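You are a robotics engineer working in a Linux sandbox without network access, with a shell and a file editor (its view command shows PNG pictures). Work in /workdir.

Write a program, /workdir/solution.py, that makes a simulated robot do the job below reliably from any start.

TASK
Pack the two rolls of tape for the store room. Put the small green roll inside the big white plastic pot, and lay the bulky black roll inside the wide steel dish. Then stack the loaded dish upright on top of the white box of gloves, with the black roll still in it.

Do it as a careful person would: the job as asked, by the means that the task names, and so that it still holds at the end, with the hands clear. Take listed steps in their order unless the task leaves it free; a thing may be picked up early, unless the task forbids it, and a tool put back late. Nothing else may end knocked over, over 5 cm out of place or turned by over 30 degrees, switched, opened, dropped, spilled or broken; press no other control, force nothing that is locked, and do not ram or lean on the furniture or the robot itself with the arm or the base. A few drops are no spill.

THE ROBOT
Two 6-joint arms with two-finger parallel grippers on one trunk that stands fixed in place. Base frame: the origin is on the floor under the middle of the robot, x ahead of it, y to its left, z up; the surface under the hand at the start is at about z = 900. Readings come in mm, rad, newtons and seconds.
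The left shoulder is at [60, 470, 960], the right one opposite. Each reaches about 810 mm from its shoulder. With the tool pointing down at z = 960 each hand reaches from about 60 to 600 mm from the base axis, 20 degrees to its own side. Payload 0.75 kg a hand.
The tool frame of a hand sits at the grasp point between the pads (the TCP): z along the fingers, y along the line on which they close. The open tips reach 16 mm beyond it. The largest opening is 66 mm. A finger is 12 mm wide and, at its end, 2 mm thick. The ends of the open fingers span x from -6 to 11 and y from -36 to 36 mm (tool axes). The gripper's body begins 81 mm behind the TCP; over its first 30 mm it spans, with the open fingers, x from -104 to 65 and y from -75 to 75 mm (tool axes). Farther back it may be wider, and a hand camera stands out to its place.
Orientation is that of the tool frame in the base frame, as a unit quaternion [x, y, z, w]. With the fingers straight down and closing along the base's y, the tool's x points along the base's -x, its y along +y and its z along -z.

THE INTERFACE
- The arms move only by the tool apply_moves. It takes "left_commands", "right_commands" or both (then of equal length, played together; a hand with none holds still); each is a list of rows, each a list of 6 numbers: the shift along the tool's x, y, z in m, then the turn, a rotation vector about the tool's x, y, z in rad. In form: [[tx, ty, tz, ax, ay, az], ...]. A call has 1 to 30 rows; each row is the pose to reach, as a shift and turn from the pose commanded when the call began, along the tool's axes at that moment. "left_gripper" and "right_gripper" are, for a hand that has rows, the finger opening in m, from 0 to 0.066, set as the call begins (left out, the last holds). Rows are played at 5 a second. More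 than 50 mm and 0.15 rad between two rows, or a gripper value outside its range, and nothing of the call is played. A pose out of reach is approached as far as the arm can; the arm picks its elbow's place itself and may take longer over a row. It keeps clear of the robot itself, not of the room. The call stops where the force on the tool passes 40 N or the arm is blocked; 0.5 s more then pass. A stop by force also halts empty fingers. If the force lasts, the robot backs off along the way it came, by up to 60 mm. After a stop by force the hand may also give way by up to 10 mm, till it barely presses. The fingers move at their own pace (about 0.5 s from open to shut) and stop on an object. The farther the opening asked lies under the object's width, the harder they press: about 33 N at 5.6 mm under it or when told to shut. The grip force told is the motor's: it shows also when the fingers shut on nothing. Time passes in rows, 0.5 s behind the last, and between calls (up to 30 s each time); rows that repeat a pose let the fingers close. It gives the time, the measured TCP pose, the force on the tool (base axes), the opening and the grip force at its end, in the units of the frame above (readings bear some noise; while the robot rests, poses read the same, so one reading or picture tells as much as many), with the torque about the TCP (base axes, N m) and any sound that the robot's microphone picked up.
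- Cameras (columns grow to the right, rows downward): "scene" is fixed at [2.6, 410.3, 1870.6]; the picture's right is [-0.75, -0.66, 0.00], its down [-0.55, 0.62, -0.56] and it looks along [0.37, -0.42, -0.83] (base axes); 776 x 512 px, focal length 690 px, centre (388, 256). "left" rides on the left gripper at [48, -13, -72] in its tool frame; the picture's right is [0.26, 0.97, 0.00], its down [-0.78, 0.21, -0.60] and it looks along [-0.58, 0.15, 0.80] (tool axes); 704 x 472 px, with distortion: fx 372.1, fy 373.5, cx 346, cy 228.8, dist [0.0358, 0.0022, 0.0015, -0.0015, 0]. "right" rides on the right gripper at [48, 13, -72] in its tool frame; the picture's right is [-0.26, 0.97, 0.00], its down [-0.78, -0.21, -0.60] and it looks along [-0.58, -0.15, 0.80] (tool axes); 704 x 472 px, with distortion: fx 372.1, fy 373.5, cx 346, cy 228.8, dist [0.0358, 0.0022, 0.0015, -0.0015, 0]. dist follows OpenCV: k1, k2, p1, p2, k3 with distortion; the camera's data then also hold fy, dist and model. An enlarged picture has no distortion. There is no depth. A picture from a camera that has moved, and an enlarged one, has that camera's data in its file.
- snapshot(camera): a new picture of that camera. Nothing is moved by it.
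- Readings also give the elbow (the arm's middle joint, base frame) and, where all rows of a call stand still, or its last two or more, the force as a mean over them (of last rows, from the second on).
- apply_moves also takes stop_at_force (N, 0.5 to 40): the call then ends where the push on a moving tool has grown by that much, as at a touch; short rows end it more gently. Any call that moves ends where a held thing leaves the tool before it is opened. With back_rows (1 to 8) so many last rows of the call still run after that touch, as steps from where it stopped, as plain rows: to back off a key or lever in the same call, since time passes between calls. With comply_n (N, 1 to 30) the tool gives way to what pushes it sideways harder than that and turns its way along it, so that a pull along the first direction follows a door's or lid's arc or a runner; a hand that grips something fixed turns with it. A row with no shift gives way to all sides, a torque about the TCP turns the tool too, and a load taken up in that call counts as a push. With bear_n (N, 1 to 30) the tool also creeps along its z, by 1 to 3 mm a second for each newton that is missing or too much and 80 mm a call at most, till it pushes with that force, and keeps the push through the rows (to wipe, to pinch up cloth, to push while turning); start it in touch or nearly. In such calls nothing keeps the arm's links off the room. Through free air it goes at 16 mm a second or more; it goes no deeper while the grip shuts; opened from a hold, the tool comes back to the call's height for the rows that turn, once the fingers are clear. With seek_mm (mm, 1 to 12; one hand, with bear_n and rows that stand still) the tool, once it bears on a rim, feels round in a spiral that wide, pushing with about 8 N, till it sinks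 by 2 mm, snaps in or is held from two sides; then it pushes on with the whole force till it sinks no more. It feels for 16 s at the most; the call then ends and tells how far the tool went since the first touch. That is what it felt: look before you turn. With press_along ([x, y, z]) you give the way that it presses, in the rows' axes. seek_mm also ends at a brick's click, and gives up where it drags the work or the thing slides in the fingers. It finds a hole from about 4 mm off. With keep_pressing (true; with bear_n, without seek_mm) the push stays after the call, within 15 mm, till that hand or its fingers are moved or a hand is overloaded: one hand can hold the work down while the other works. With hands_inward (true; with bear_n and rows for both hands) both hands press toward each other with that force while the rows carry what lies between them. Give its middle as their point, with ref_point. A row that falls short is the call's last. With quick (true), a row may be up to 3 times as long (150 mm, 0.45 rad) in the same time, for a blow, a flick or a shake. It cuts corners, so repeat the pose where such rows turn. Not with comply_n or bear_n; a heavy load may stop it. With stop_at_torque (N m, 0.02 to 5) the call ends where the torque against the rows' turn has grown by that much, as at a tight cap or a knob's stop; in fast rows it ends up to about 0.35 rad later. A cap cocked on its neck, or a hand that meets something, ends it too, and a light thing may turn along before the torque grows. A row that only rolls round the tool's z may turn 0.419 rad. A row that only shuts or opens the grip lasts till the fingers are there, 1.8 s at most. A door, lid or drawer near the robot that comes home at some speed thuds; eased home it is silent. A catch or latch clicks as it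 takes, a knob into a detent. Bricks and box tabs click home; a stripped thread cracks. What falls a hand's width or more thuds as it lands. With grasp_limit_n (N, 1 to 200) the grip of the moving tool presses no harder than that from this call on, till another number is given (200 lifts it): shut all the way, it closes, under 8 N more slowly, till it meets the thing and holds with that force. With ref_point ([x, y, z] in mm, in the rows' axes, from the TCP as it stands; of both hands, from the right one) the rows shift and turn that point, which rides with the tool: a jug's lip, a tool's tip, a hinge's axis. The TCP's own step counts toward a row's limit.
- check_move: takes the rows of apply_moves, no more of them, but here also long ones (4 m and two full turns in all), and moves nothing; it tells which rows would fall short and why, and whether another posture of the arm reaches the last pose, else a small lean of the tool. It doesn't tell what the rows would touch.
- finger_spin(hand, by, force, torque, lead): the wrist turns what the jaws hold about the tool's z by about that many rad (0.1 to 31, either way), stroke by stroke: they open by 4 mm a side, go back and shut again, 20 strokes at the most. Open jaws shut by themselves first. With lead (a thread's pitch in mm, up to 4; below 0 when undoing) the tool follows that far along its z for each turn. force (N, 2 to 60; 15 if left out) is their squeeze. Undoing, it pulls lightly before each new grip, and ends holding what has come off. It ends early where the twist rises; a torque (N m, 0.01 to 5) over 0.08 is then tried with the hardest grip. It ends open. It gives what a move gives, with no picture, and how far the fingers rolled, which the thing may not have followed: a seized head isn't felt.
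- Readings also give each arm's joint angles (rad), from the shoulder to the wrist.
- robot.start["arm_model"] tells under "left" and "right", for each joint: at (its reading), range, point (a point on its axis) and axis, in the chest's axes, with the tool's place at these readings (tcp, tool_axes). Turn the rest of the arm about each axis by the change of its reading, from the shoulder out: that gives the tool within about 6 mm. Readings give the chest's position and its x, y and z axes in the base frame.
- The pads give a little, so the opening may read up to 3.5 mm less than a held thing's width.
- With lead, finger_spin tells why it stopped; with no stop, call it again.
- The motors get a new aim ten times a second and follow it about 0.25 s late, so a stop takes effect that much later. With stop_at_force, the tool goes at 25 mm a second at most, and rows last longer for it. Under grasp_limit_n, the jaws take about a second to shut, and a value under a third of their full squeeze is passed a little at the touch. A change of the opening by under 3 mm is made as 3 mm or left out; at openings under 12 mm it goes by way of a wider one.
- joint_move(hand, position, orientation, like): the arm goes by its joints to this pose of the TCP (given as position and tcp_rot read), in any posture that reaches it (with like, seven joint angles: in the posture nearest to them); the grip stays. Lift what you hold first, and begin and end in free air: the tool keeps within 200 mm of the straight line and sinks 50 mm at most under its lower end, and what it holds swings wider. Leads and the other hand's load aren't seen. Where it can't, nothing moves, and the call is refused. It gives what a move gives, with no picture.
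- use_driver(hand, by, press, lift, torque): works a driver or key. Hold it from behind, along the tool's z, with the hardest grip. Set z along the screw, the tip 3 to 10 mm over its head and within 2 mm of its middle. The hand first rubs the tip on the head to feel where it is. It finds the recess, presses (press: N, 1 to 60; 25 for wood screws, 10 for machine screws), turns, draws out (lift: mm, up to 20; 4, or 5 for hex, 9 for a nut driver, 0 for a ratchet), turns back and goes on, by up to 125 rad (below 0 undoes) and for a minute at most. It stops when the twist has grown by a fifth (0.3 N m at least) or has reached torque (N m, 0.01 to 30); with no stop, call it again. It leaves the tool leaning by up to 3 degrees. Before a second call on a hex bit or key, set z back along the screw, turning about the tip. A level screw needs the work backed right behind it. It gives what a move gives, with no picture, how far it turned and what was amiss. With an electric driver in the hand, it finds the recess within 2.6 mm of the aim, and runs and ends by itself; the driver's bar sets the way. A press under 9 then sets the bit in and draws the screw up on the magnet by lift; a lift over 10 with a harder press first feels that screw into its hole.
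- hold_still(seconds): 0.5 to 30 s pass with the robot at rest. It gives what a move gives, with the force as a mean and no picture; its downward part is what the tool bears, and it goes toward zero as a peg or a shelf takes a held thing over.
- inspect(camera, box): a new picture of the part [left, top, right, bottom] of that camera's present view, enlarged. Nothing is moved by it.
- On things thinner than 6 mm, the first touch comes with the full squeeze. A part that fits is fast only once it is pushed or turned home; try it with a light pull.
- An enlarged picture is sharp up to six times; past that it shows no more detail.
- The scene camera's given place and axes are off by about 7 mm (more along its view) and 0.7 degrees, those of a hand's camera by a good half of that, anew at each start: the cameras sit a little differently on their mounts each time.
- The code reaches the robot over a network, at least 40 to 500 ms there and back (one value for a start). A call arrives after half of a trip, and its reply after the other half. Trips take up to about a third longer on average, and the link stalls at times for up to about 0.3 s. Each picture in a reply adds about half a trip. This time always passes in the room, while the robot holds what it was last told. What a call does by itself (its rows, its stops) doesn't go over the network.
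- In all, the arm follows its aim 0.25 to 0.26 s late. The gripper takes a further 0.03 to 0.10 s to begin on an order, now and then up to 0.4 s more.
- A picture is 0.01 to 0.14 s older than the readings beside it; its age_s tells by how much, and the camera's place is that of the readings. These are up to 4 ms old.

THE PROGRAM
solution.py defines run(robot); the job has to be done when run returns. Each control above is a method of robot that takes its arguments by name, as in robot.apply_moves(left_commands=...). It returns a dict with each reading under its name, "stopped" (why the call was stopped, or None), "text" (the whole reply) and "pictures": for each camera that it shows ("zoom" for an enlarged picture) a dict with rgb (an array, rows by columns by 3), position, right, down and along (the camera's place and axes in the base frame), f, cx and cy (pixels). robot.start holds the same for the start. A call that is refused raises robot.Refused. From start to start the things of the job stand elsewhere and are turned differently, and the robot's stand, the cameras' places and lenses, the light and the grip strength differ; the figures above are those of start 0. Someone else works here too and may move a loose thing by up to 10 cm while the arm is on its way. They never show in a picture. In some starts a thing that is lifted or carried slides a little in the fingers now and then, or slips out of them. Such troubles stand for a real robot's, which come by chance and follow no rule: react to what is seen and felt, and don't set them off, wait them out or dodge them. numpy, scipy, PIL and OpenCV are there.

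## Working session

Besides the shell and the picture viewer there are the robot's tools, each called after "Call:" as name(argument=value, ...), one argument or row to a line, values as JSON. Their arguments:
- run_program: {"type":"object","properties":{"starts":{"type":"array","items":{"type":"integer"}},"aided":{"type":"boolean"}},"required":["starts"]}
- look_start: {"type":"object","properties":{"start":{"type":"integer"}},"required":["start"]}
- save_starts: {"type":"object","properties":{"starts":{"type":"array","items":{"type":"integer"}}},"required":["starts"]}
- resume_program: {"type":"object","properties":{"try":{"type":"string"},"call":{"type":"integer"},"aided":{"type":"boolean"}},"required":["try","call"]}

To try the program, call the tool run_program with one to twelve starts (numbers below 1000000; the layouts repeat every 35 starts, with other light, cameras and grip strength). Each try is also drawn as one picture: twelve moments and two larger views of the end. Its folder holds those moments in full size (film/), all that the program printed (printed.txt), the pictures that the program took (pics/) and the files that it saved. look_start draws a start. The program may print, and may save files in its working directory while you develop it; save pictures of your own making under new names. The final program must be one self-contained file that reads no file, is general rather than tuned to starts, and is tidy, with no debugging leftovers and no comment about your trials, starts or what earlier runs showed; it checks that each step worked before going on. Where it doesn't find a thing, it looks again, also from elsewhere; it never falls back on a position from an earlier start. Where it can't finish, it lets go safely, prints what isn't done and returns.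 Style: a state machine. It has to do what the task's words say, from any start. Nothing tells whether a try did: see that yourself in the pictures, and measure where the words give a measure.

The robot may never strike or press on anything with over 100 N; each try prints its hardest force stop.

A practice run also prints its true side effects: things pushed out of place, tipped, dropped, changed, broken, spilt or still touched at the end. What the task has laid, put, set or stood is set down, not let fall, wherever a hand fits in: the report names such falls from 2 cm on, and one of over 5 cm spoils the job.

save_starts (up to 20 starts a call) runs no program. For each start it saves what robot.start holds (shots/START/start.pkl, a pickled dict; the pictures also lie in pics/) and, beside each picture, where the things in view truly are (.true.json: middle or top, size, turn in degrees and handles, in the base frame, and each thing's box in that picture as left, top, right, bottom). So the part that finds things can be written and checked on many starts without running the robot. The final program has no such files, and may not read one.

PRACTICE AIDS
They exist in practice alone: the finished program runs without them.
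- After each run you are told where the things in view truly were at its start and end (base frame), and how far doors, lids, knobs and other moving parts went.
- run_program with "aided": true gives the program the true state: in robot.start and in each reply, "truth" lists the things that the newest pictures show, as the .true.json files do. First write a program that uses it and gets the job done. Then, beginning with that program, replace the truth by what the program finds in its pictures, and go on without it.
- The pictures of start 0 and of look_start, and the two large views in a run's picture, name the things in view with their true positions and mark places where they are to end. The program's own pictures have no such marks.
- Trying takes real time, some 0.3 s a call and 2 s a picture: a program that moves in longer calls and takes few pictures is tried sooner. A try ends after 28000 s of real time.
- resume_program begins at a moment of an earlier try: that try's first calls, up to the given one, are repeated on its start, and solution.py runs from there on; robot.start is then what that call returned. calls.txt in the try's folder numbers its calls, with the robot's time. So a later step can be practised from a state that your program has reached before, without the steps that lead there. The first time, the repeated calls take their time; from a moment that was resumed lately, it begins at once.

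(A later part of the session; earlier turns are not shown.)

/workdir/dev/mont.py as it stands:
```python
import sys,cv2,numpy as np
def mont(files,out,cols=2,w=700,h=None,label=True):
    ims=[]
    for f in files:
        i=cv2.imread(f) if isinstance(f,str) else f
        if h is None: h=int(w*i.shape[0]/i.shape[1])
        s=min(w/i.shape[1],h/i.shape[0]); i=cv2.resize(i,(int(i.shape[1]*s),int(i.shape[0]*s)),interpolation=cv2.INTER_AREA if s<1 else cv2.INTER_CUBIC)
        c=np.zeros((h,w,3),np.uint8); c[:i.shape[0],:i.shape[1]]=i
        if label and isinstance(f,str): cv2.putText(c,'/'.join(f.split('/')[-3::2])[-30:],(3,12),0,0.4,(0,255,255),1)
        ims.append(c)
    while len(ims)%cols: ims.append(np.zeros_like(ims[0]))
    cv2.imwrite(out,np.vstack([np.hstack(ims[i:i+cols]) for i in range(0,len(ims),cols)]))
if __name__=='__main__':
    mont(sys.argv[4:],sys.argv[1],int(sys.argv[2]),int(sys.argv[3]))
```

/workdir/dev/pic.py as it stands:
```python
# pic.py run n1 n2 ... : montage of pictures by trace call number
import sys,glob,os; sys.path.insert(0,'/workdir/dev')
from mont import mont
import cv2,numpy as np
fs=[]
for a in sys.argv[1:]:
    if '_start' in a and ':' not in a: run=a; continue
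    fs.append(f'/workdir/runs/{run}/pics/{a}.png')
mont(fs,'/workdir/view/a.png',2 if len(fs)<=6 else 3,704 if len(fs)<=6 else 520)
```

```bash
cd /workdir && cat src/e_plan.py
```

```text
# ----------------------------------------------------------------------------------- errands

AZIMUTHS = range(0, 360, 15)
PITCHES = (0, -12, 12, -24, 24, -36, 36, -46, 46)


@dataclass(frozen=True)
class Stance:
    """Where on a round wall the hand stands, which finger is outside, and how it leans along the wall.

    Once the thing is held, its place in the tool frame tells how the hand has to stand.
    """
    azimuth: float
    side: int
    pitch: float
    held: Place = None


@dataclass(frozen=True)
class Grip:
    """A pinch on the wall of a round thing, with one finger inside and one outside."""
    radius: float
    height: float
    depth: float
    flare: float
    slope: float
    wall: float
    entry_gap: float
    release_gap: float
    shallowing: float = 0.0

    def shallows(self, stance):
        """How much less deep a leaning finger goes, since its broad side would wedge in a narrow bore."""
        return min(self.shallowing * max(stance.pitch, -0.3 * stance.pitch), 10)

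    def rotation(self, stance):
        outward, flare = heading(stance.azimuth), np.radians(self.flare)
        along = -np.cos(flare) * UP - np.sin(flare) * outward
        across = stance.side * (np.cos(flare) * outward - np.sin(flare) * UP)
        upright = Rot.from_matrix(np.column_stack([np.cross(across, along), across, along]))
        return upright * Rot.from_euler("y", stance.pitch, degrees=True)

    def back(self, stance):
        """The direction in which the fingers slide off the wall."""
        return unit(UP + np.tan(np.radians(self.slope)) * heading(stance.azimuth))

    def pose(self, place, stance, off=0.0):
        tilt = turn_onto(UP, place.up)
        rotation = tilt * self.rotation(stance)
        if stance.held:
            rotation = turn_onto(rotation.apply(stance.held.up), place.up) * rotation
            return Pose(place.foot - rotation.apply(stance.held.foot), rotation)
        pinch = self.radius * heading(stance.azimuth) + self.height * UP
        pinch += (off + self.shallows(stance)) * self.back(stance)
        return Pose(place.foot + tilt.apply(pinch) - rotation.apply(TIP - self.depth / 2 * UP), rotation)

    def holds(self, gap):
        return 0.5 * self.wall < gap < self.wall + 9


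class Errand:
    """Taking a thing to a target and leaving it there.

    The landmark is what the hand looks at first.  The leeway is how far from its noted place the
    loaded hand may see the target.  The descent lists the heights over the final pose that the
    hand feels its way through.
    """
    may_lean, speed, weight = False, 18.0, 0.0

    def stances(self, picked):
        return [replace(picked, azimuth=azimuth) for azimuth in AZIMUTHS]

    def pose(self, arm, target, stance, height):
        return self.grip.pose(Place(target.foot + (self.rest + height) * UP, UP), stance)

    def drawback(self, arm, target, stance):
        return 0.0

    def way_out(self, arm, target, stance):
        return [arm.pose.moved(self.grip.back(stance) * (self.grip.depth + 30))]

    def roll_cost(self, degrees):
        return 0.03 * abs(degrees) + (0.0 if self.may_lean else 0.8) * max(abs(degrees) - 90, 0)

    def spots(self, origin, picked):
        """The drawback, the place and the stance for each way of setting the thing down where it came from."""
        shifts = [np.zeros(3)] + [r * s for r in (40, 80) for s in SPOKES[::9] if origin.foot[2] < BENCH_Z + 30]
        return [(0.5 * np.linalg.norm(shift), Place(origin.foot + shift, UP), replace(picked, azimuth=azimuth))
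                for shift in shifts for azimuth in AZIMUTHS[::2]]

    def picked_at(self, bench, place):
        """Make use of the close look that the hand has had at the thing."""

    def arrived(self, touched, left):
        return touched and left < self.early


class GreenIntoPot(Errand):
    """The hand goes in till its body is just over the rim, which is as deep as it fits."""
    words = "putting the green roll inside the pot"
    thing, target, carried, landmark = GREEN, POT, (GREEN,), GREEN
    may_lean, leeway = True, 45
    grip = Grip(radius=24.2, height=12.5, depth=13, flare=0, slope=0, wall=13.4, entry_gap=38, release_gap=21)
    hover, descent, early = 125, (112, 102, 92, 82, 60, 40, 24, 14, 8, 4, 0), 12

    def stances(self, picked):
        return [replace(picked, azimuth=azimuth, pitch=pitch)
                for azimuth in AZIMUTHS for pitch in (0, -7, 7, -14, 14, -22, 22)]

    def pose(self, arm, target, stance, height):
        rotation = self.grip.rotation(stance)
        depth = rotation.apply(np.vstack([RAIL, CAMERA_BLOCK]))[:, 2].min()
        level = target.foot[2] + POT.height + 1.5 - depth + height
        middle = np.array([TIP[0], -9.0 * stance.side, np.interp(height, (0, 100), (-15, 12))])

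        def centred(rotation):
            return Pose(np.append((target.foot - rotation.apply(middle))[:2], level), rotation)

        return centred(arm.within_reach(centred(rotation)).rotation if height else rotation)

    def drawback(self, arm, target, stance):
        """A leaning hand cannot go as deep as an upright one."""
        return 1.5 * (self.pose(arm, target, stance, 0).position[2] - target.foot[2] - 60.5)

    def way_out(self, arm, target, stance):
        return [self.pose(arm, target, stance, height) for height in (20, 50, 85, self.hover)]

    def picked_at(self, bench, place):
        """The roll tells how high the bench is to this hand."""
        pot = bench.places[POT]
        bench.places[POT] = pot.moved((np.clip(place.foot[2], BENCH_Z - 5, BENCH_Z + 8) - pot.foot[2]) * UP)

    def arrived(self, touched, left):
        return left < self.early

    def expect(self, bench):
        """Note where the thing should be after it was let go."""

    def seems_done(self, bench):
        return False


class BlackIntoDish(Errand):
    """Towards the end of the arm's reach the roll is tipped a little, and lands on its near edge."""
    words = "laying the black roll inside the dish"
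    thing, target, carried, landmark = BLACK, DISH, (BLACK,), DISH
    rest, weight, leeway = DISH.floor, 2.0, 16
    grip = Grip(radius=47.7, height=32.0, depth=32, flare=0, slope=0, wall=18.9, entry_gap=40, release_gap=28,
                shallowing=0.3)
    hover, descent, early = 66, (50, 40, 31, 25, 19, 14, 10, 7, 4, 1, -2, -5, -8, -11, -14), 17

    def _tip(self, arm, target, stance, height):
        slack = arm.slack(super().pose(arm, target, stance, max(height, 10)), most_roll=np.inf)
        return np.clip((19 - slack) / 1.3, 0, 20)

    def pose(self, arm, target, stance, height):
        tip = self._tip(arm, target, stance, height)
        foot = target.foot + (self.rest + height + BLACK.radius * np.sin(np.radians(tip))) * UP
        return self.grip.pose(Place(foot, arm.leaned(Rot.identity(), foot, tip).apply(UP)), stance)

    def drawback(self, arm, target, stance):
        return 0.12 * self._tip(arm, target, stance, 0) ** 2

    def expect(self, bench):
        bench.places[BLACK] = bench.places[DISH].moved(DISH.floor * UP)

    def seems_done(self, bench):
        return bench.dish_loaded

    def is_done(self, bench):
        if not bench.dish_loaded:
            return False
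        roll, dish = bench.places[BLACK], bench.places[DISH]
        return roll.tilt < 8 and np.linalg.norm(roll.foot - dish.at(DISH.floor)) < 11


class DishOntoBox(Errand):
    """The hand flares out more than the wall does, which makes up for the sag of the loaded dish."""
    words = "stacking the loaded dish on the box of gloves"
    thing, target, carried, landmark = DISH, BOX, (DISH, BLACK), BOX
    rest, weight, speed, leeway = BOX.height, 4.5, 14.0, 26
    grip = Grip(radius=69.5, height=30.2, depth=25, flare=26, slope=19, wall=2.4, entry_gap=14, release_gap=15)
    hover, descent, early = 42, (33, 26, 20, 15, 11, 8, 5, 2, -1, -4, -7, -10, -13, -16, -19), 18

    def pose(self, arm, target, stance, height):
        """The dish lands on its far side first, and at the end of the arm's reach it goes a little nearer."""
        strain = np.clip((18 - arm.slack(super().pose(arm, target, stance, self.hover))) / 7, 0, 1)
        corner = np.sign(target.rotation.inv().apply(arm.shoulder - target.foot)) * (20, 6, 0)
        pose = super().pose(arm, target.moved(strain * target.rotation.apply(corner)), stance, height)
        dip = np.interp(height, (15, self.hover), (5, 0)) * np.cross(heading(stance.azimuth), UP)
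        return Pose(pose.position, Rot.from_rotvec(dip, degrees=True) * pose.rotation)

    def expect(self, bench):
        bench.places[DISH] = Place(bench.places[BOX].at(BOX.height), UP)
        bench.places[BLACK] = bench.places[DISH].moved(DISH.floor * UP)

    def _offset(self, bench):
        box = bench.places[BOX]
        return np.abs(box.rotation.inv().apply(bench.places[DISH].foot - box.at(BOX.height)))

    def seems_done(self, bench):
        return (self._offset(bench) < (BOX.length / 2, BOX.width / 2, 25)).all()

    def is_done(self, bench):
        return bench.dish_loaded and bench.places[DISH].tilt < 6 and (self._offset(bench) < (42, 24, 15)).all()


class PotAside(Errand):
    """A pot that leaves the hand no room at a thing is set back where it first stood, or a little beside that.

    This is done only once, and without turning the pot.
    """
    words = "setting the pot aside"
    thing, target, carried = POT, POT, (POT,)
    rest, weight, hover = 0.0, 1.0, 45
    grip = Grip(radius=60.3, height=118.0, depth=24, flare=3.5, slope=3.5, wall=2.0, entry_gap=26, release_gap=16)

    def __init__(self):
        self.crowded = self.home = None

    def may_free(self, bench, shape):
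        self.crowded = bench.places[shape].foot
        return (self.home is None and POT in bench.places
                and apart(bench.places[POT].foot, self.crowded) < POT.radius + shape.radius + 57)

    def stances(self, picked):
        return [picked]

    def picked_at(self, bench, place):
        shift = (bench.first_seen.get(POT, place).foot - place.foot) * (1, 1, 0)
        self.home = place.foot + shift * (np.linalg.norm(shift) > 25)

    def spots(self, origin, picked):
        feet = [self.home + distance * spoke for distance in (0, 18, 35) for spoke in SPOKES[::6]]
        return [(3 * max(190 - apart(foot, self.crowded), 0) + apart(foot, self.home), Place(foot, UP), picked)
                for foot in feet]


# ---------------------------------------------------------------------------------- planning

CRAMPED, IMPOSSIBLE = 110.0, 1000.0
SIGHT = unit(np.array([-0.32, 0.0, 0.95]))


def cheapest(options):
    return min(options, key=lambda option: option[0])


class Planner:
    """Chooses poses and routes of one arm by their cost in reach and in room."""

    def __init__(self, bench, arm):
        self.bench, self.arm = bench, arm

    def cost(self, poses, points, known):
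        total = 0.0
        for pose in poses:
            slack = self.arm.slack(pose)
            outline = pose.to_base(points)
            clear = min(room(outline, known).min(), pose.to_base(BODY)[:, 2].min() - BENCH_Z)
            nearby = self.bench.clutter[apart(self.bench.clutter, pose.position) < 200]
            total += (0.11 * np.clip(25 - slack, 0, 40) ** 2 + 0.06 * max(30 - clear, 0) ** 2
                      + 0.12 * max(20 - room(outline, self.bench.glass).min(), 0) ** 2
                      + 0.15 * np.maximum(20 - room(outline, nearby), 0).sum()
                      + IMPOSSIBLE * (slack < 0 or clear < 0))
        return total

    def placings(self, errand, picked, load=np.zeros((0, 3))):
        """The cost, the stance and the hand's roll for each way of leaving a thing that was picked in a stance."""
        target = self.bench.places[errand.target]
        points = np.vstack([hand_points(errand.grip.release_gap), load])
        known = self.bench.columns(without=(errand.target, errand.thing, BLACK))

        def option(stance):
            low = errand.pose(self.arm, target, stance, 0)
            if self.arm.slack(low) < 0:
                return 3 * IMPOSSIBLE, stance, 0.0
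            high = errand.pose(self.arm, target, stance, errand.hover)
            cost = self.cost([low, high], points, known) + errand.drawback(self.arm, target, stance)
            return cost, stance, self.arm.roll(low)

        return [option(stance) for stance in errand.stances(picked)]

    def placing(self, errand, picked, load):
        """The cost and the stance for leaving what the hand holds."""
        now = self.arm.roll(self.arm.pose)
        return cheapest((cost + errand.roll_cost(roll - now), stance)
                        for cost, stance, roll in self.placings(errand, picked, load))

    def picking(self, errand):
        """The cost of an errand, the stance for picking its thing and the stance for leaving it."""
        grip, place = errand.grip, self.bench.places[errand.thing]
        nested = errand.thing in (BLACK, DISH) and self.bench.dish_loaded
        known = self.bench.columns(without=(BLACK, DISH) if nested else (errand.thing,))
        narrow, wide = hand_points(grip.entry_gap), hand_points(OPEN)

        def option(stance):
            low, hover = grip.pose(place, stance), grip.pose(place, stance, grip.depth + 30)
            if self.arm.slack(low) < 0:
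                return 3 * IMPOSSIBLE, stance, 0.0
            higher = self.arm.within_reach(hover.moved(60 * UP))
            cost = self.cost([low], narrow, known) + self.cost([hover, higher], wide, known)
            likeness = sum(max(1 - low.turn_to(failed) / 50 - apart(low.position, failed.position) / 80, 0)
                           for failed in self.bench.failed_grasps)
            cost += 0.012 * stance.pitch ** 2 + 2 * grip.shallows(stance) + 50 * likeness
            return cost, stance, self.arm.roll(low)

        best = (np.inf, None, None)
        for pitch, side in product(PITCHES, (1, -1)):
            picks = [option(Stance(azimuth, side, pitch)) for azimuth in AZIMUTHS]
            price, stance, _ = cheapest(picks)
            if price < best[0]:
                pairs = product(picks, self.placings(errand, stance))
                best = cheapest([best, *((a[0] + b[0] + errand.roll_cost(b[2] - a[2]), a[1], b[1]) for a, b in pairs)])
        return best

    def viewpoints(self, shape, like):
        """Poses from which the hand's camera has a clear view of a thing, first those turned like a given one."""
        top = self.bench.places[shape].at(shape.height)
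        known = self.bench.columns(without=(BLACK, DISH, BOX) if shape in (BLACK, DISH, BOX) else (shape,))
        upright = turn_onto(like.apply(UP), -UP) * like

        def option(turn, lean):
            rotation = self.arm.leaned(yaw(turn) * upright, top, lean)
            sight = rotation.apply(SIGHT)
            pose = Pose(top - sight * max(175, (CRUISE_Z - top[2]) / max(-sight[2], 0.4)), rotation)
            ray = np.linspace(top, pose.to_base(self.arm.camera.origin), 12)[2:]
            return (self.cost([pose], BODY, known) + np.maximum(30 - room(ray, known), 0).max()
                    + 0.05 * abs(turn) + 0.15 * lean + 0.4 * max(angle_between(sight, -UP) - 20, 0)), pose

        options = [cheapest(option(turn, lean) for lean in range(0, 50, 8)) for turn in range(-135, 181, 45)]
        return [pose for cost, pose in sorted(options, key=lambda option: option[0]) if cost < IMPOSSIBLE]

    def glance(self, errand, stance, load, view, share):
        """A pose near the hover from which a share of the target shows, in a view masked like the present one."""
        target, here = self.bench.places[errand.target], self.arm.pose
        hover = errand.pose(self.arm, target, stance, errand.hover)
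        outline = target.to_base(np.vstack([edge.points for edge in errand.target.edges(1000 * UP)]))
        points, known = np.vstack([hand_points(errand.grip.wall), load]), self.bench.columns()

        def option(shift):
            pose = hover.moved(shift)
            shown = view.sees(view.project(here.to_base(pose.to_tool(outline)))).mean()
            return 140 * max(share - shown, 0) + 0.1 * np.linalg.norm(shift) + self.cost([pose], points, known), pose

        asides = [np.zeros(3)] + [distance * s for distance in (25, 50, 75, 105) for s in SPOKES[::6]]
        return cheapest(option(aside + rise * UP) for aside in asides for rise in (0, 30))[1]

    def route(self, errand, goal, load):
        """Waypoints that take a load to a goal as low and as straight as there is room for."""
        start, points = self.arm.pose, np.vstack([hand_points(errand.grip.wall), load])
        known = self.bench.columns(without=(errand.thing,))
        middle = self.arm.between(start, goal, 2, errand.may_lean)[0]
        aside = np.cross(UP, heading(bearing(goal.position - start.position)))

        def reachable(pose):
            return self.arm.within_reach(pose) if errand.may_lean else pose

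        options = []
        for rise, detour, stay_high in product((0, 30, 60, 90, 120), (0, -70, 70, -140, 140), (False, True)):
            height = max(start.position[2], goal.position[2]) + rise
            bias = 0.25 * rise + 0.06 * abs(detour)
            if (stay_high and not rise) or (options and bias > min(option[0] for option in options)):
                continue
            waypoints = [reachable(p.raised_to(height)) for p in (start, middle.moved(detour * aside), goal)]
            waypoints = waypoints[:2 + stay_high] + [goal]
            poses = [p for a, b in zip([start] + waypoints, waypoints)
                     for p in self.arm.line(a, b, 25.0, 20.0, errand.may_lean)]
            options.append((0.3 * self.cost(poses, points, known) + bias, waypoints))
        cost, waypoints = cheapest(options)
        if cost > IMPOSSIBLE:
            raise Trouble(f"there is no free way for the {errand.thing.name}")
        return waypoints

    def free_spot(self, errand, origin, picked, load):
        """A place at or near the origin where a load can be set down, and the stance for that."""
        points, known = np.vstack([hand_points(errand.grip.release_gap), load]), self.bench.columns()
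        known = known[known[:, 3] > origin.foot[2] + 12]

        def option(drawback, spot, stance):
            poses = [errand.grip.pose(spot.moved(height * UP), stance) for height in (0, 45)]
            towards_edge = max(min(origin.foot[0], 320) - spot.foot[0], 0)
            return self.cost(poses, points, known) + drawback + 2 * towards_edge, spot, stance

        return cheapest(option(*way) for way in errand.spots(origin, picked))[1:]

    def parking(self):
        """A pose beside the work area where the arm hides least from the scene camera."""
        turns = [yaw(self.arm.side * swing) for swing in (0, 40, 80)]
        poses = [Pose(self.arm.shoulder + turn.apply([240.0, 0, 200]), turn * DOWN) for turn in turns]
        return min(poses, key=lambda pose: self.bench.hidden_by(self.arm, pose))
```

```bash
cd /workdir && ls runs/029_start4230/pics | head -40; python dev/pic.py 029_start4230 002_scene 023_left 023_right 025_scene 2>&1 | tail -3
```

```text
000_left.json
000_left.png
000_right.json
000_right.png
000_scene.json
000_scene.png
001_scene.json
001_scene.png
002_zoom.json
002_zoom.png
003_zoom.json
003_zoom.png
004_zoom.json
004_zoom.png
005_zoom.json
005_zoom.png
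007_zoom.json
007_zoom.png
008_zoom.json
008_zoom.png
010_scene.json
010_scene.png
011_zoom.json
011_zoom.png
012_zoom.json
012_zoom.png
013_zoom.json
013_zoom.png
014_zoom.json
014_zoom.png
017_left.json
017_left.png
020_left.json
020_left.png
023_left.json
023_left.png
026_left.json
026_left.png
029_left.json
029_left.png
    if h is None: h=int(w*i.shape[0]/i.shape[1])
                          ^^^^^^^
AttributeError: 'NoneType' object has no attribute 'shape'
```

```bash
cd /workdir && python dev/pic.py 029_start4230 010_scene 029_left 017_left 026_left 2>&1 | tail -3; cat src/b_vision.py
```

```text
# ---------------------------------------------------------------------------------- pictures

class View:
    """One picture with its camera model and the colour channels derived from it."""

    def __init__(self, picture, white=None):
        self.rgb = np.asarray(picture["rgb"], np.float32)
        self.origin = np.array(picture["position"], float)
        self.axes = np.array([picture["right"], picture["down"], picture["along"]], float)
        self.focal = np.array([picture["f"], picture.get("fy", picture["f"])])
        self.centre = np.array([picture["cx"], picture["cy"]])
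        self.dist = np.array(picture.get("dist", np.zeros(5)), float)
        self.usable = np.ones(self.rgb.shape[:2], np.float32)
        self.white = self._bench_colour() if white is None else white
        self.credit_for_hidden = 0.6
        self._tensors = {}

    def _bench_colour(self):
        pixels = self.rgb[::4, ::4].reshape(-1, 3)
        grey = pixels.mean(axis=1)
        low, high = np.percentile(grey, [62, 92])
        return np.median(pixels[(grey >= max(low, 0.6 * high)) & (grey <= high)], axis=0) + 1.0

    @cached_property
    def channels(self):
        """Brightness and colour relative to the bench, for edges."""
        return self._mix(cv2.GaussianBlur(self.rgb, (0, 0), 0.6) / self.white.astype(np.float32))

    @cached_property
    def tones(self):
        """The same as logarithms, for the colour of surfaces in light or shade."""
        smooth = cv2.GaussianBlur(self.rgb, (0, 0), 0.7) / self.white.astype(np.float32)
        return self._mix(np.log((smooth + 0.12) / 1.12))

    @staticmethod
    def _mix(image):
        r, g, b = cv2.split(image)
        return {"light": (r + g + b) / 3, "green": g - (r + b) / 2, "warm": r - b}

    def project(self, points):
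        return self.to_pixels((np.asarray(points) - self.origin) @ self.axes.T)

    def to_pixels(self, local):
        depth = np.maximum(local[..., 2], 1.0)
        x, y = local[..., 0] / depth, local[..., 1] / depth
        if self.dist.any():
            k1, k2, p1, p2, k3 = self.dist
            r = np.minimum(x * x + y * y, 4.0)
            gain = 1 + r * (k1 + r * (k2 + r * k3))
            x, y = (x * gain + 2 * p1 * x * y + p2 * (r + 2 * x * x),
                    y * gain + 2 * p2 * x * y + p1 * (r + 2 * y * y))
        return np.stack([x, y], axis=-1) * self.focal + self.centre

    def scale_at(self, point):
        """Pixels for each mm."""
        return self.focal[0] / max((point - self.origin) @ self.axes[2], 20.0)

    def sample(self, image, pixels, outside=None):
        flat = np.clip(pixels, -1e4, 1e4).reshape(-1, 2).astype(np.float32)
        count = len(flat)
        flat = np.resize(flat, (-(-count // 512), 512, 2))
        border = cv2.BORDER_REPLICATE if outside is None else cv2.BORDER_CONSTANT
        values = cv2.remap(image, flat, None, cv2.INTER_LINEAR, borderMode=border, borderValue=outside or 0)
        return values.reshape(-1)[:count].reshape(pixels.shape[:-1])

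    def sees(self, pixels):
        return self.sample(self.usable, pixels, outside=0) > 0.99

    def without(self, solids, margin):
        """The view with the outlines of convex solids, widened by a margin in mm, marked as unusable."""
        view = copy(self)
        view.usable, view._tensors = self.usable.copy(), {}
        for solid in solids:
            local = (solid - self.origin) @ self.axes.T
            local = local[local[:, 2] > 4]
            if len(local) > 2:
                hull = cv2.convexHull(np.clip(self.to_pixels(local), -5000, 5000).round().astype(np.int32))
                width = margin * self.focal[0] / max(local[:, 2].max(), 60.0)
                cv2.fillConvexPoly(view.usable, hull, 0.0)
                cv2.polylines(view.usable, [hull], True, 0.0, 2 * int(width) + 1)
        return view

    def edge_directions(self, blur):
        """Two images that hold the doubled direction of the local edge, near 1 long on a clear edge."""
        blur = round(blur, 1)
        if blur not in self._tensors:
            xx = yy = xy = 0
            for image in self.tones.values():
                image = cv2.GaussianBlur(image, (0, 0), 0.3 + 0.3 * blur)
                gx = cv2.Sobel(image, cv2.CV_32F, 1, 0, scale=0.125)
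                gy = cv2.Sobel(image, cv2.CV_32F, 0, 1, scale=0.125)
                xx, yy, xy = xx + gx * gx, yy + gy * gy, xy + gx * gy
            xx, yy, xy = (cv2.GaussianBlur(m * self.usable, (0, 0), blur) for m in (xx, yy, xy))
            total = xx + yy + (0.012 / np.sqrt(blur)) ** 2
            self._tensors[blur] = ((xx - yy) / total, 2 * xy / total)
        return self._tensors[blur]

    def find_edges(self, pixels, normals, channel, sign, reach):
        """Offsets along the normals to the clearest edge nearby, and its contrast."""
        steps = np.arange(-reach - 1, reach + 1.01, 0.5)
        line = pixels[:, None] + steps[:, None] * normals[:, None]
        along = np.stack([-normals[:, 1], normals[:, 0]], axis=-1)[:, None]
        values = sum(self.sample(self.channels[channel], line + k * along) for k in (-1, 0, 1)) / 3
        rise = values[:, 4:] - values[:, :-4]
        rise = np.abs(rise) if sign == 0 else rise * sign
        free = self.sees(line)
        rise = np.where(free[:, 4:] & free[:, :-4], rise, 0.0)
        steps = steps[2:-2]
        peak = np.zeros_like(rise, bool)
        peak[:, 1:-1] = (rise[:, 1:-1] >= rise[:, :-2]) & (rise[:, 1:-1] > rise[:, 2:])
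        merit = np.where(peak, np.sqrt(np.maximum(rise, 0)), 0) * np.exp(-0.7 * (steps / reach) ** 2)
        best = np.clip(merit.argmax(axis=1), 1, len(steps) - 2)
        rows = np.arange(len(pixels))
        before, top, after = (rise[rows, best + k] for k in (-1, 0, 1))
        shift = np.clip(0.25 * (after - before) / np.maximum(2 * top - before - after, 1e-6), -0.25, 0.25)
        return steps[best] + shift, np.where(merit.max(axis=1) > 0, top, 0.0)


# ------------------------------------------------------------------------------------ shapes

@dataclass(frozen=True)
class Edge:
    """Points on one visible edge of a thing, and the way a channel changes along their normals."""
    points: np.ndarray
    tangents: np.ndarray
    normals: np.ndarray
    channel: str
    sign: int


@dataclass(frozen=True)
class Patch:
    """Points on a surface; at a share of them a channel has to lie between two bounds."""
    points: np.ndarray
    channel: str
    low: float
    high: float
    share: float = 0.8


@dataclass(frozen=True)
class Place:
    """Where a thing is: the middle of its underside, its upward axis and its turn about that.

    A place from a picture also tells the share of the thing's edges in view (seen), the share of
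    those that were found (outline), and that share weighted by the match of its colours (quality).
    """
    foot: np.ndarray
    up: np.ndarray
    turn: float = 0.0
    seen: float = 1.0
    outline: float = 0.0
    quality: float = 0.0

    @property
    def rotation(self):
        return turn_onto(UP, self.up) * yaw(self.turn)

    @property
    def tilt(self):
        return angle_between(self.up, UP)

    def at(self, height):
        return self.foot + height * self.up

    def to_base(self, points):
        return self.rotation.apply(points) + self.foot

    def moved(self, shift):
        return replace(self, foot=self.foot + shift)

    def swung(self, turn, about):
        return replace(self, foot=about + turn.apply(self.foot - about), up=turn.apply(self.up))


SPOKES = heading(np.arange(0.0, 360.0, 5.0))


def circle(radius, height, channel, sign, keep=slice(None)):
    spokes = SPOKES[keep]
    return Edge(radius * spokes + height * UP, np.cross(UP, spokes), spokes, channel, sign)


def segment(a, b, normal, channel, sign, count):
    a, b = np.array(a, float), np.array(b, float)
    points = a + np.linspace(0.08, 0.92, count)[:, None] * (b - a)
    return Edge(points, np.tile(unit(b - a), (count, 1)), np.tile(normal, (count, 1)), channel, sign)


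def ring(radius, height):
    return radius * SPOKES[::3] + height * UP


def flanks(eye, low, high, channel, sign, count):
    """The two straight outlines of a cone between the (radius, height) pairs low and high."""
    slope = (high[0] - low[0]) / (high[1] - low[1])
    cosine = (low[0] + slope * (eye[2] - low[1])) / max(np.hypot(eye[0], eye[1]), 1e-6)
    if abs(cosine) > 0.9:
        return []
    spokes = heading(bearing(eye) + np.degrees(np.arccos(cosine)) * np.array([-1, 1]))
    return [segment(low[0] * s + low[1] * UP, high[0] * s + high[1] * UP, s, channel, sign, count) for s in spokes]


def through_opening(eye, radius, height, opening, top):
    """Which points of a circle inside a vessel can be seen through its opening."""
    points = radius * SPOKES + height * UP
    crossing = points + (eye - points) * (top - height) / max(eye[2] - height, 1.0)
    return np.hypot(crossing[:, 0], crossing[:, 1]) < opening


class Round:
    """A thing that looks the same however it is turned about its axis."""
    turns = turn_play = (0.0,)

    @cached_property
    def hull(self):
        return np.vstack([ring(self.foot_radius, 0), ring(self.radius, self.height)])

    @cached_property
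    def columns(self):
        """Upright cylinders that cover the thing, as x, y, radius and height."""
        return np.array([[0, 0, self.radius, self.height]], float)


class Roll(Round):
    def __init__(self, name, radius, core, bore, height, core_edge, outline, face):
        self.name, self.radius, self.core, self.bore, self.height = name, radius, core, bore, height
        self.core_edge, self.outline, self.face = core_edge, outline, face
        self.foot_radius = radius

    def edges(self, eye):
        facing = SPOKES @ eye - self.radius
        return [circle(self.core, self.height, *self.core_edge),
                circle(self.bore, self.height, "light", 0),
                circle(self.radius, self.height, *self.outline, facing < 0),
                circle(self.radius, 0, *self.outline, facing > 0),
                *flanks(eye, (self.radius, 0), (self.radius, self.height), *self.outline, 5)]

    def patches(self, eye):
        inner_wall = SPOKES[SPOKES @ eye < 0.4 * np.hypot(eye[0], eye[1])][::2]
        core = (self.bore + 0.6) * inner_wall + self.height * UP
        return [Patch(ring((self.core + self.radius) / 2, self.height), *self.face),
                Patch(core, "warm", 0.10, 9)]


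class RollFace(Roll):
    """A roll of which only the upper face shows, as in the dish or in the hand."""

    def edges(self, eye):
        return super().edges(eye)[:2]


class Pot(Round):
    name = "pot"
    radius, height, floor, foot_radius = 62.0, 130.0, 4.0, 54.0

    def edges(self, eye):
        slope = (self.radius - self.foot_radius) / self.height
        facing = SPOKES @ eye - self.foot_radius - slope * eye[2]
        return [circle(self.radius - 2, self.height, "light", 1),
                circle(self.radius, self.height, "light", 0),
                circle(self.foot_radius, 2, "light", -1, facing > 0),
                *flanks(eye, (self.foot_radius, 0), (self.radius - 1, self.height), "light", 0, 10)]

    def patches(self, eye):
        points = np.vstack([ring(54, self.height), ring(35, self.height)])
        return [Patch(points, "light", -0.9, 9), Patch(points, "warm", -0.10, 0.10)]


class Dish(Round):
    name = "dish"
    radius, height, floor, floor_radius, foot_radius = 74.6, 42.0, 14.0, 62.9, 62.0

    def edges(self, eye):
        inside = through_opening(eye, self.floor_radius, self.floor, self.radius - 6, self.height)
        return [circle(self.radius, self.height - 1, "light", 0),
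                circle(self.floor_radius, self.floor, "light", 0, inside)]

    def patches(self, eye):
        points = ring(68, self.height)
        return [Patch(points, "light", -9, -0.08), Patch(points, "warm", -0.15, 0.22)]


class Beaker(Round):
    """No part of the job, but a tall obstacle of clear glass, of which little shows but its dark rim."""
    name = "beaker"
    radius, height, foot_radius = 37.0, 95.0, 35.0

    def edges(self, eye):
        return [circle(35.8, self.height - 1, "light", 1), circle(33.6, self.height - 1, "light", -1),
                *flanks(eye, (34.5, 0), (34.5, self.height), "light", 0, 8)]

    def patches(self, eye):
        points = np.vstack([ring(29, self.height), ring(15, self.height), ring(42, self.height)])
        return [Patch(points, "light", -0.5, 9, 0.7), Patch(points, "warm", -0.12, 0.12, 0.7)]


class Box:
    """White, with blue print and a light blue band on its top and a dark strip round its foot."""
    name = "box of gloves"
    length, width, height = 213.0, 120.0, 66.0
    radius = 60.0
    turns, turn_play = np.arange(0.0, 360.0, 5.0), (-4.0, 0.0, 4.0)
    hull = np.array([(x, y, z) for x in (-107, 107) for y in (-61, 61) for z in (0, 66)], float)
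    columns = np.array([(x, y, 33, 66) for x in (-81, -27, 27, 81) for y in (-33, 33)], float)

    def _row(self, y, half=100.0, count=14):
        return np.array([(x, y, self.height) for x in np.linspace(-half, half, count)])

    def _sides_facing(self, eye):
        return [y for y in (-self.width / 2, self.width / 2) if eye[1] * np.sign(y) > 0.25 * eye[2]]

    def edges(self, eye):
        x, y, z = self.length / 2, self.width / 2, self.height
        across, along = np.array([0.0, 1, 0]), np.array([1.0, 0, 0])
        lines = [(y - 2.5, "light", -1), (-35.5, "light", 1), (-y, "warm", -1)]
        return ([segment((-x, at, z), (x, at, z), across, channel, sign, 24) for at, channel, sign in lines]
                + [segment((s * x, -y, z), (s * x, y, z), s * along, "light", 0, 14) for s in (-1, 1)]
                + [segment((s * x, -y, z), (s * x, -37, z), s * along, "warm", 1, 5) for s in (-1, 1)]
                + [segment((s * 85, -13, z), (s * 85, 0, z), s * along, "warm", 1, 5) for s in (-1, 1)]
                + [segment((-x, at, 7), (x, at, 7), UP, "light", 1, 16) for at in self._sides_facing(eye)])

    def patches(self, eye):
        blank = np.vstack([self._row(-28.0), self._row(33.0), self._row(10.0, count=10)])
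        margins = np.vstack([self._row(y, half, count=2) for y in (-9, -1) for half in (92, 99)])
        return [Patch(np.vstack([self._row(-44.0, count=6), self._row(-55.0, count=7)]), "warm", -9, -0.07),
                Patch(self._row(-5.0, 82.0, count=19), "warm", -9, -0.15, 0.45),
                Patch(blank, "warm", -0.17, 0.08), Patch(blank, "light", -0.35, 9),
                Patch(margins, "warm", -0.17, 0.08, 0.9)]


GREEN = Roll("green roll", 31.0, 20.5, 17.3, 19.0, ("green", 1), ("green", -1), ("green", 0.16, 9))
BLACK_LOOKS = ("black roll", 57.5, 41.0, 38.0, 48.0, ("warm", -1), ("light", 1), ("light", -9, -0.55))
BLACK, BLACK_FACE = Roll(*BLACK_LOOKS), RollFace(*BLACK_LOOKS)
POT, DISH, BOX, BEAKER = Pot(), Dish(), Box(), Beaker()


# ----------------------------------------------------------------------------------- fitting

def in_picture(view, place, points, tangents, normals):
    """Pixels of edge points and their unit normals in the picture."""
    rotation = place.rotation
    world = rotation.apply(points) + place.foot
    pixels = view.project(world)
    along = unit(view.project(world + 0.5 * rotation.apply(tangents)) - pixels + 1e-9)
    across = np.stack([along[:, 1], -along[:, 0]], axis=-1)
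    outward = view.project(world + 0.5 * rotation.apply(normals)) - pixels
    return pixels, across * np.where((across * outward).sum(axis=1) < 0, -1, 1)[:, None]


def visible_edges(view, shape, place):
    eye = place.rotation.inv().apply(view.origin - place.foot)
    return [edge for edge in shape.edges(eye) if len(edge.points)]


def colour_match(view, shape, place, shifts):
    """For each shift of the thing, how well the colours of its surfaces agree, from 0 to 1."""
    rotation = place.rotation
    match = np.ones(len(shifts))
    for patch in shape.patches(rotation.inv().apply(view.origin - place.foot)):
        likely = match > 0.1
        if not likely.any():
            break
        pixels = view.project(rotation.apply(patch.points) + place.foot + shifts[likely, None])
        values = view.sample(view.tones[patch.channel], pixels)
        agree = np.clip(np.minimum(values - patch.low, patch.high - values) / 0.08 + 0.5, 0, 1)
        seen = view.sees(pixels)
        agreeing = (agree * seen).sum(axis=1) / patch.share + view.credit_for_hidden
        match[likely] *= np.minimum(agreeing / (seen.sum(axis=1) + 1), 1)
    return match


def search(view, shape, near, span, step, turns=None):
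    """Try a grid of level shifts round a place; gives (score, place) for the best of each turn."""
    line = np.arange(-span, span + step / 2, step)
    shifts = np.stack([*np.meshgrid(line, line), np.zeros((len(line), len(line)))], axis=-1).reshape(-1, 3)
    cosines, sines = view.edge_directions(float(np.clip(0.55 * step * view.scale_at(near.foot), 1.0, 5.0)))
    results = []
    for turn in [near.turn] if turns is None else turns:
        place = replace(near, turn=turn)
        colour = colour_match(view, shape, place, shifts)
        likely = colour > max(0.4 * colour.max(), 0.15)
        if not likely.any():
            continue
        edges = visible_edges(view, shape, place)
        points, tangents, normals = (np.vstack([getattr(e, part)[::2] for e in edges])
                                     for part in ("points", "tangents", "normals"))
        _, n = in_picture(view, place, points, tangents, normals)
        pixels = view.project(place.rotation.apply(points) + place.foot + shifts[likely, None])
        agree = (view.sample(cosines, pixels) * (n[:, 0] ** 2 - n[:, 1] ** 2)
                 + view.sample(sines, pixels) * 2 * n[:, 0] * n[:, 1])
        seen = view.sees(pixels)
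        score = (agree * seen).sum(axis=1) / (0.7 * seen.sum(axis=1) + 0.3 * len(points)) * colour[likely]
        results.append((score.max(), replace(place, foot=place.foot + shifts[likely][score.argmax()])))
    return results


def refine(view, shape, start, height_play, tilt_play, reach=5.0):
    """Fit the thing's edges to the picture; height and tilt are held near the start by their play."""
    pivot = start.at(shape.height)
    base = start.rotation

    def place_of(x):
        rotation = Rot.from_rotvec([x[3], x[4], 0], degrees=True) * base
        up = rotation.apply(UP)
        return Place(pivot + x[:3] - shape.height * up, up, start.turn + x[5])

    plays = np.array([100, 100, height_play, tilt_play, tilt_play, 30 if shape is BOX else 1e-2])
    scale = view.scale_at(pivot)
    slack = max(0.35 * scale, 0.7)
    x = np.zeros(6)
    for share in (1.0, 0.7, 0.45, 0.3, 0.2):
        place = place_of(x)
        points, targets, normals, weights, seen = [], [], [], [], []
        for edge in visible_edges(view, shape, place):
            pixels, n = in_picture(view, place, edge.points, edge.tangents, edge.normals)
            offset, contrast = view.find_edges(pixels, n, edge.channel, edge.sign, max(share * reach * scale, 2.0))
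            points.append(edge.points)
            targets.append(pixels + offset[:, None] * n)
            normals.append(n)
            seen.append(view.sees(pixels))
            weights.append(np.clip(contrast / 0.02 - 0.3, 0, 1) * seen[-1])
        points, targets, normals, weights, seen = map(np.concatenate, (points, targets, normals, weights, seen))

        def misses(x):
            trial = place_of(x)
            return ((view.project(trial.rotation.apply(points) + trial.foot) - targets) * normals).sum(axis=1)

        for _ in range(4):
            miss = misses(x)
            slopes = np.stack([(misses(x + 0.01 * e) - miss) / 0.01 for e in np.eye(6)], axis=-1)
            trust = weights / (1 + (miss / (slack * (1 + 3 * share ** 2))) ** 2) / (3 * slack) ** 2
            x = x - np.linalg.solve(slopes.T @ (slopes * trust[:, None]) + np.diag(plays ** -2.0),
                                    slopes.T @ (trust * miss) + x / plays ** 2)
    place = place_of(x)
    outline = (weights * (np.abs(misses(x)) < 1.5 * slack)).sum() / max(seen.sum(), 30)
    colour = colour_match(view, shape, place, np.zeros((1, 3)))[0]
    return replace(place, seen=seen.mean(), outline=outline, quality=outline * colour)


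def locate(view, shape, near, span, height_play=6.0, tilt_play=3.0, turns=None):
    """The best fit of a thing within a span of where it is expected, or None."""
    step = float(np.clip(span / 14, 2.0, 4.0))
    found = sorted(search(view, shape, near, span, step, turns), key=lambda result: -result[0])
    fits = [refine(view, shape, place, height_play, tilt_play) for _, place in found[:2]]
    return max(fits, key=lambda place: place.quality, default=None)


def survey(view, shape, height=BENCH_Z):
    """Candidates for a thing anywhere on the reachable part of the bench, the best first."""
    found = []
    for x in (280, 420, 560, 700):
        for y in range(-560, 561, 140):
            near = Place(np.array([x, y, height], float), UP)
            found += search(view, shape, near, 72, 6.0 if shape is BOX else 3.0, shape.turns)
    best = []
    for _, place in sorted(found, key=lambda result: -result[0]):
        if len(best) < 3 and all(apart(place.foot, other.foot) > 25 for other in best):
            best.append(place)
    return best


def clutter(view):
    """Columns where the picture leaves room for something to stand, since no bare bench shows through."""
    light = cv2.GaussianBlur(view.tones["light"], (0, 0), 0.8)
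    slope = np.hypot(cv2.Sobel(light, cv2.CV_32F, 1, 0), cv2.Sobel(light, cv2.CV_32F, 0, 1)) / 8
    tinted = np.maximum(np.abs(view.tones["green"]), np.abs(view.tones["warm"])) > 0.12
    busy = (((slope > 0.022) | tinted | (light < -0.6)) & (view.usable > 0)).astype(np.uint8)
    size = int(60 * view.scale_at(np.array([500.0, 0.0, BENCH_Z]))) | 1
    busy = cv2.morphologyEx(busy, cv2.MORPH_CLOSE, cv2.getStructuringElement(cv2.MORPH_ELLIPSE, (size, size)))
    cells = np.stack(np.meshgrid(np.arange(150, 850, 14.0), np.arange(-700, 700, 14.0),
                                 BENCH_Z + np.arange(10, 131, 10.0), indexing="ij"), axis=-1)
    covered = view.sample(busy * view.usable, view.project(cells), outside=0) > 0.5
    heights = 10 * np.logical_and.accumulate(covered, axis=2).sum(axis=2).astype(np.uint8)
    heights = cv2.morphologyEx(heights, cv2.MORPH_OPEN, np.ones((3, 3), np.uint8))
    bare = ~covered[:, :, 0] & view.sees(view.project(cells[:, :, 0]))
    behind_front_edge = maximum_filter1d(np.cumsum(bare, axis=0), 15, axis=1) > 5
    keep = (heights >= 40) & behind_front_edge
    return np.column_stack([cells[keep][:, 0, :2], np.full(keep.sum(), 10.0), BENCH_Z + heights[keep]])


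def room(points, columns):
    """For each point its distance from the nearest of some upright cylinders; below 0 inside one."""
    beside = apart(points[:, None], columns) - columns[:, 2]
    above = points[:, None, 2] - columns[:, 3]
    outside = np.hypot(np.maximum(beside, 0), np.maximum(above, 0))
    return (outside + np.minimum(np.maximum(beside, above), 0)).min(axis=1, initial=500.0)


# ---------------------------------------------------------------------- the hand in its camera

def finger_point(side, gap, x, y, z):
    """A point of one finger in the tool frame; y counts outward from the inner face of its tip."""
    return np.array([x, side * (gap / 2 + y), z])


def finger_outline(gap):
    """Points and directions on the straight outlines of both fingers, and the side each belongs to."""
    ridges = [((8.2, 2.8, 16), (13.6, 13.5, -10), 12), ((-0.5, 0, 16), (7.3, 0, 16), 6),
              ((-14.5, 3.5, -21), (-1.4, 0, 16), 12)]
    points, directions, sides = [], [], []
    for side in (-1, 1):
        for a, b, count in ridges:
            edge = segment(finger_point(side, gap, *a), finger_point(side, gap, *b), UP, "light", 1, count)
            points.append(edge.points)
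            directions.append(edge.tangents)
            sides += [side] * count
    return np.vstack(points), np.vstack(directions), np.array(sides)


def finger_solids(gap):
    """Convex pieces that cover the fingers."""
    levels = [(16, -1.4, 8.2, 0, 2.8), (-30, -17.8, 17.8, 4.3, 23), (-38, -21, 23, 5, 27),
              (-47, -24, 28.5, 6, 28), (-56, -26, 26, 6.5, 28)]
    return [np.array([finger_point(side, gap, x, y, z) for z, x0, x1, y0, y1 in levels[k:k + 2]
                      for x in np.linspace(x0, x1, 4) for y in (y0, y1)])
            for side in (-1, 1) for k in range(len(levels) - 1)]


class HandCamera:
    """A hand's camera, whose place on its mount is measured from the fingers that it sees."""

    def __init__(self, side):
        self.nominal = np.array([48.3, -12.9 * side, -72.0])
        self.axes = np.array([[0.256 * side, 0.9667, 0], [-0.7755, 0.2054 * side, -0.597],
                              [-0.5772, 0.1527 * side, 0.8023]])
        self.origin, self.quality = self.nominal, 0.3
        self.brightest, self.white = 0, None

    @property
    def measured(self):
        return self.quality > 0.8

    def calibrate(self, picture):
        """The open fingers are dark, so they stand out in the brightest that each pixel has shown so far."""
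        self.brightest = np.maximum(self.brightest, picture["rgb"])
        view = View({**picture, "rgb": self.brightest})
        points, directions, sides = finger_outline(OPEN)
        origin = self.nominal

        def pixels_of(origin, points=points):
            return view.to_pixels((points - origin) @ self.axes.T)

        for reach in (45, 25, 12, 5, 3):
            pixels = pixels_of(origin)
            along = unit(pixels_of(origin, points + directions) - pixels)
            normals = sides[:, None] * np.stack([along[:, 1], -along[:, 0]], axis=-1)
            offset, contrast = view.find_edges(pixels, normals, "light", 1, reach)
            targets, clear = pixels + offset[:, None] * normals, contrast > 0.1

            def misses(origin):
                return np.r_[((pixels_of(origin) - targets) * normals).sum(axis=1) * clear, (origin - self.nominal) / 6]

            origin = least_squares(misses, origin, loss="cauchy", f_scale=max(reach / 6, 1)).x
        good = clear & (np.abs(misses(origin)[:-3]) < 1.2)
        quality = min(good[sides == side].mean() for side in (-1, 1))
        if quality > self.quality and np.linalg.norm(origin - self.nominal) < 15:
            self.origin, self.quality = origin, quality

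    def view(self, picture, position, rotation, gap):
        """A picture seen from a pose of the hand.  Shut fingers hide too much of the bench to judge its colour."""
        wide_open = gap > OPEN - 0.6
        if wide_open and self.quality < 0.95:
            self.calibrate(picture)
        view = View(picture, None if wide_open else self.white)
        self.white = view.white
        view.origin = position + rotation.apply(self.origin)
        view.axes = rotation.apply(self.axes)
        fingers = [position + rotation.apply(solid) for solid in finger_solids(gap)]
        return view.without(fingers, 1.0 if self.measured else 5.0)
```

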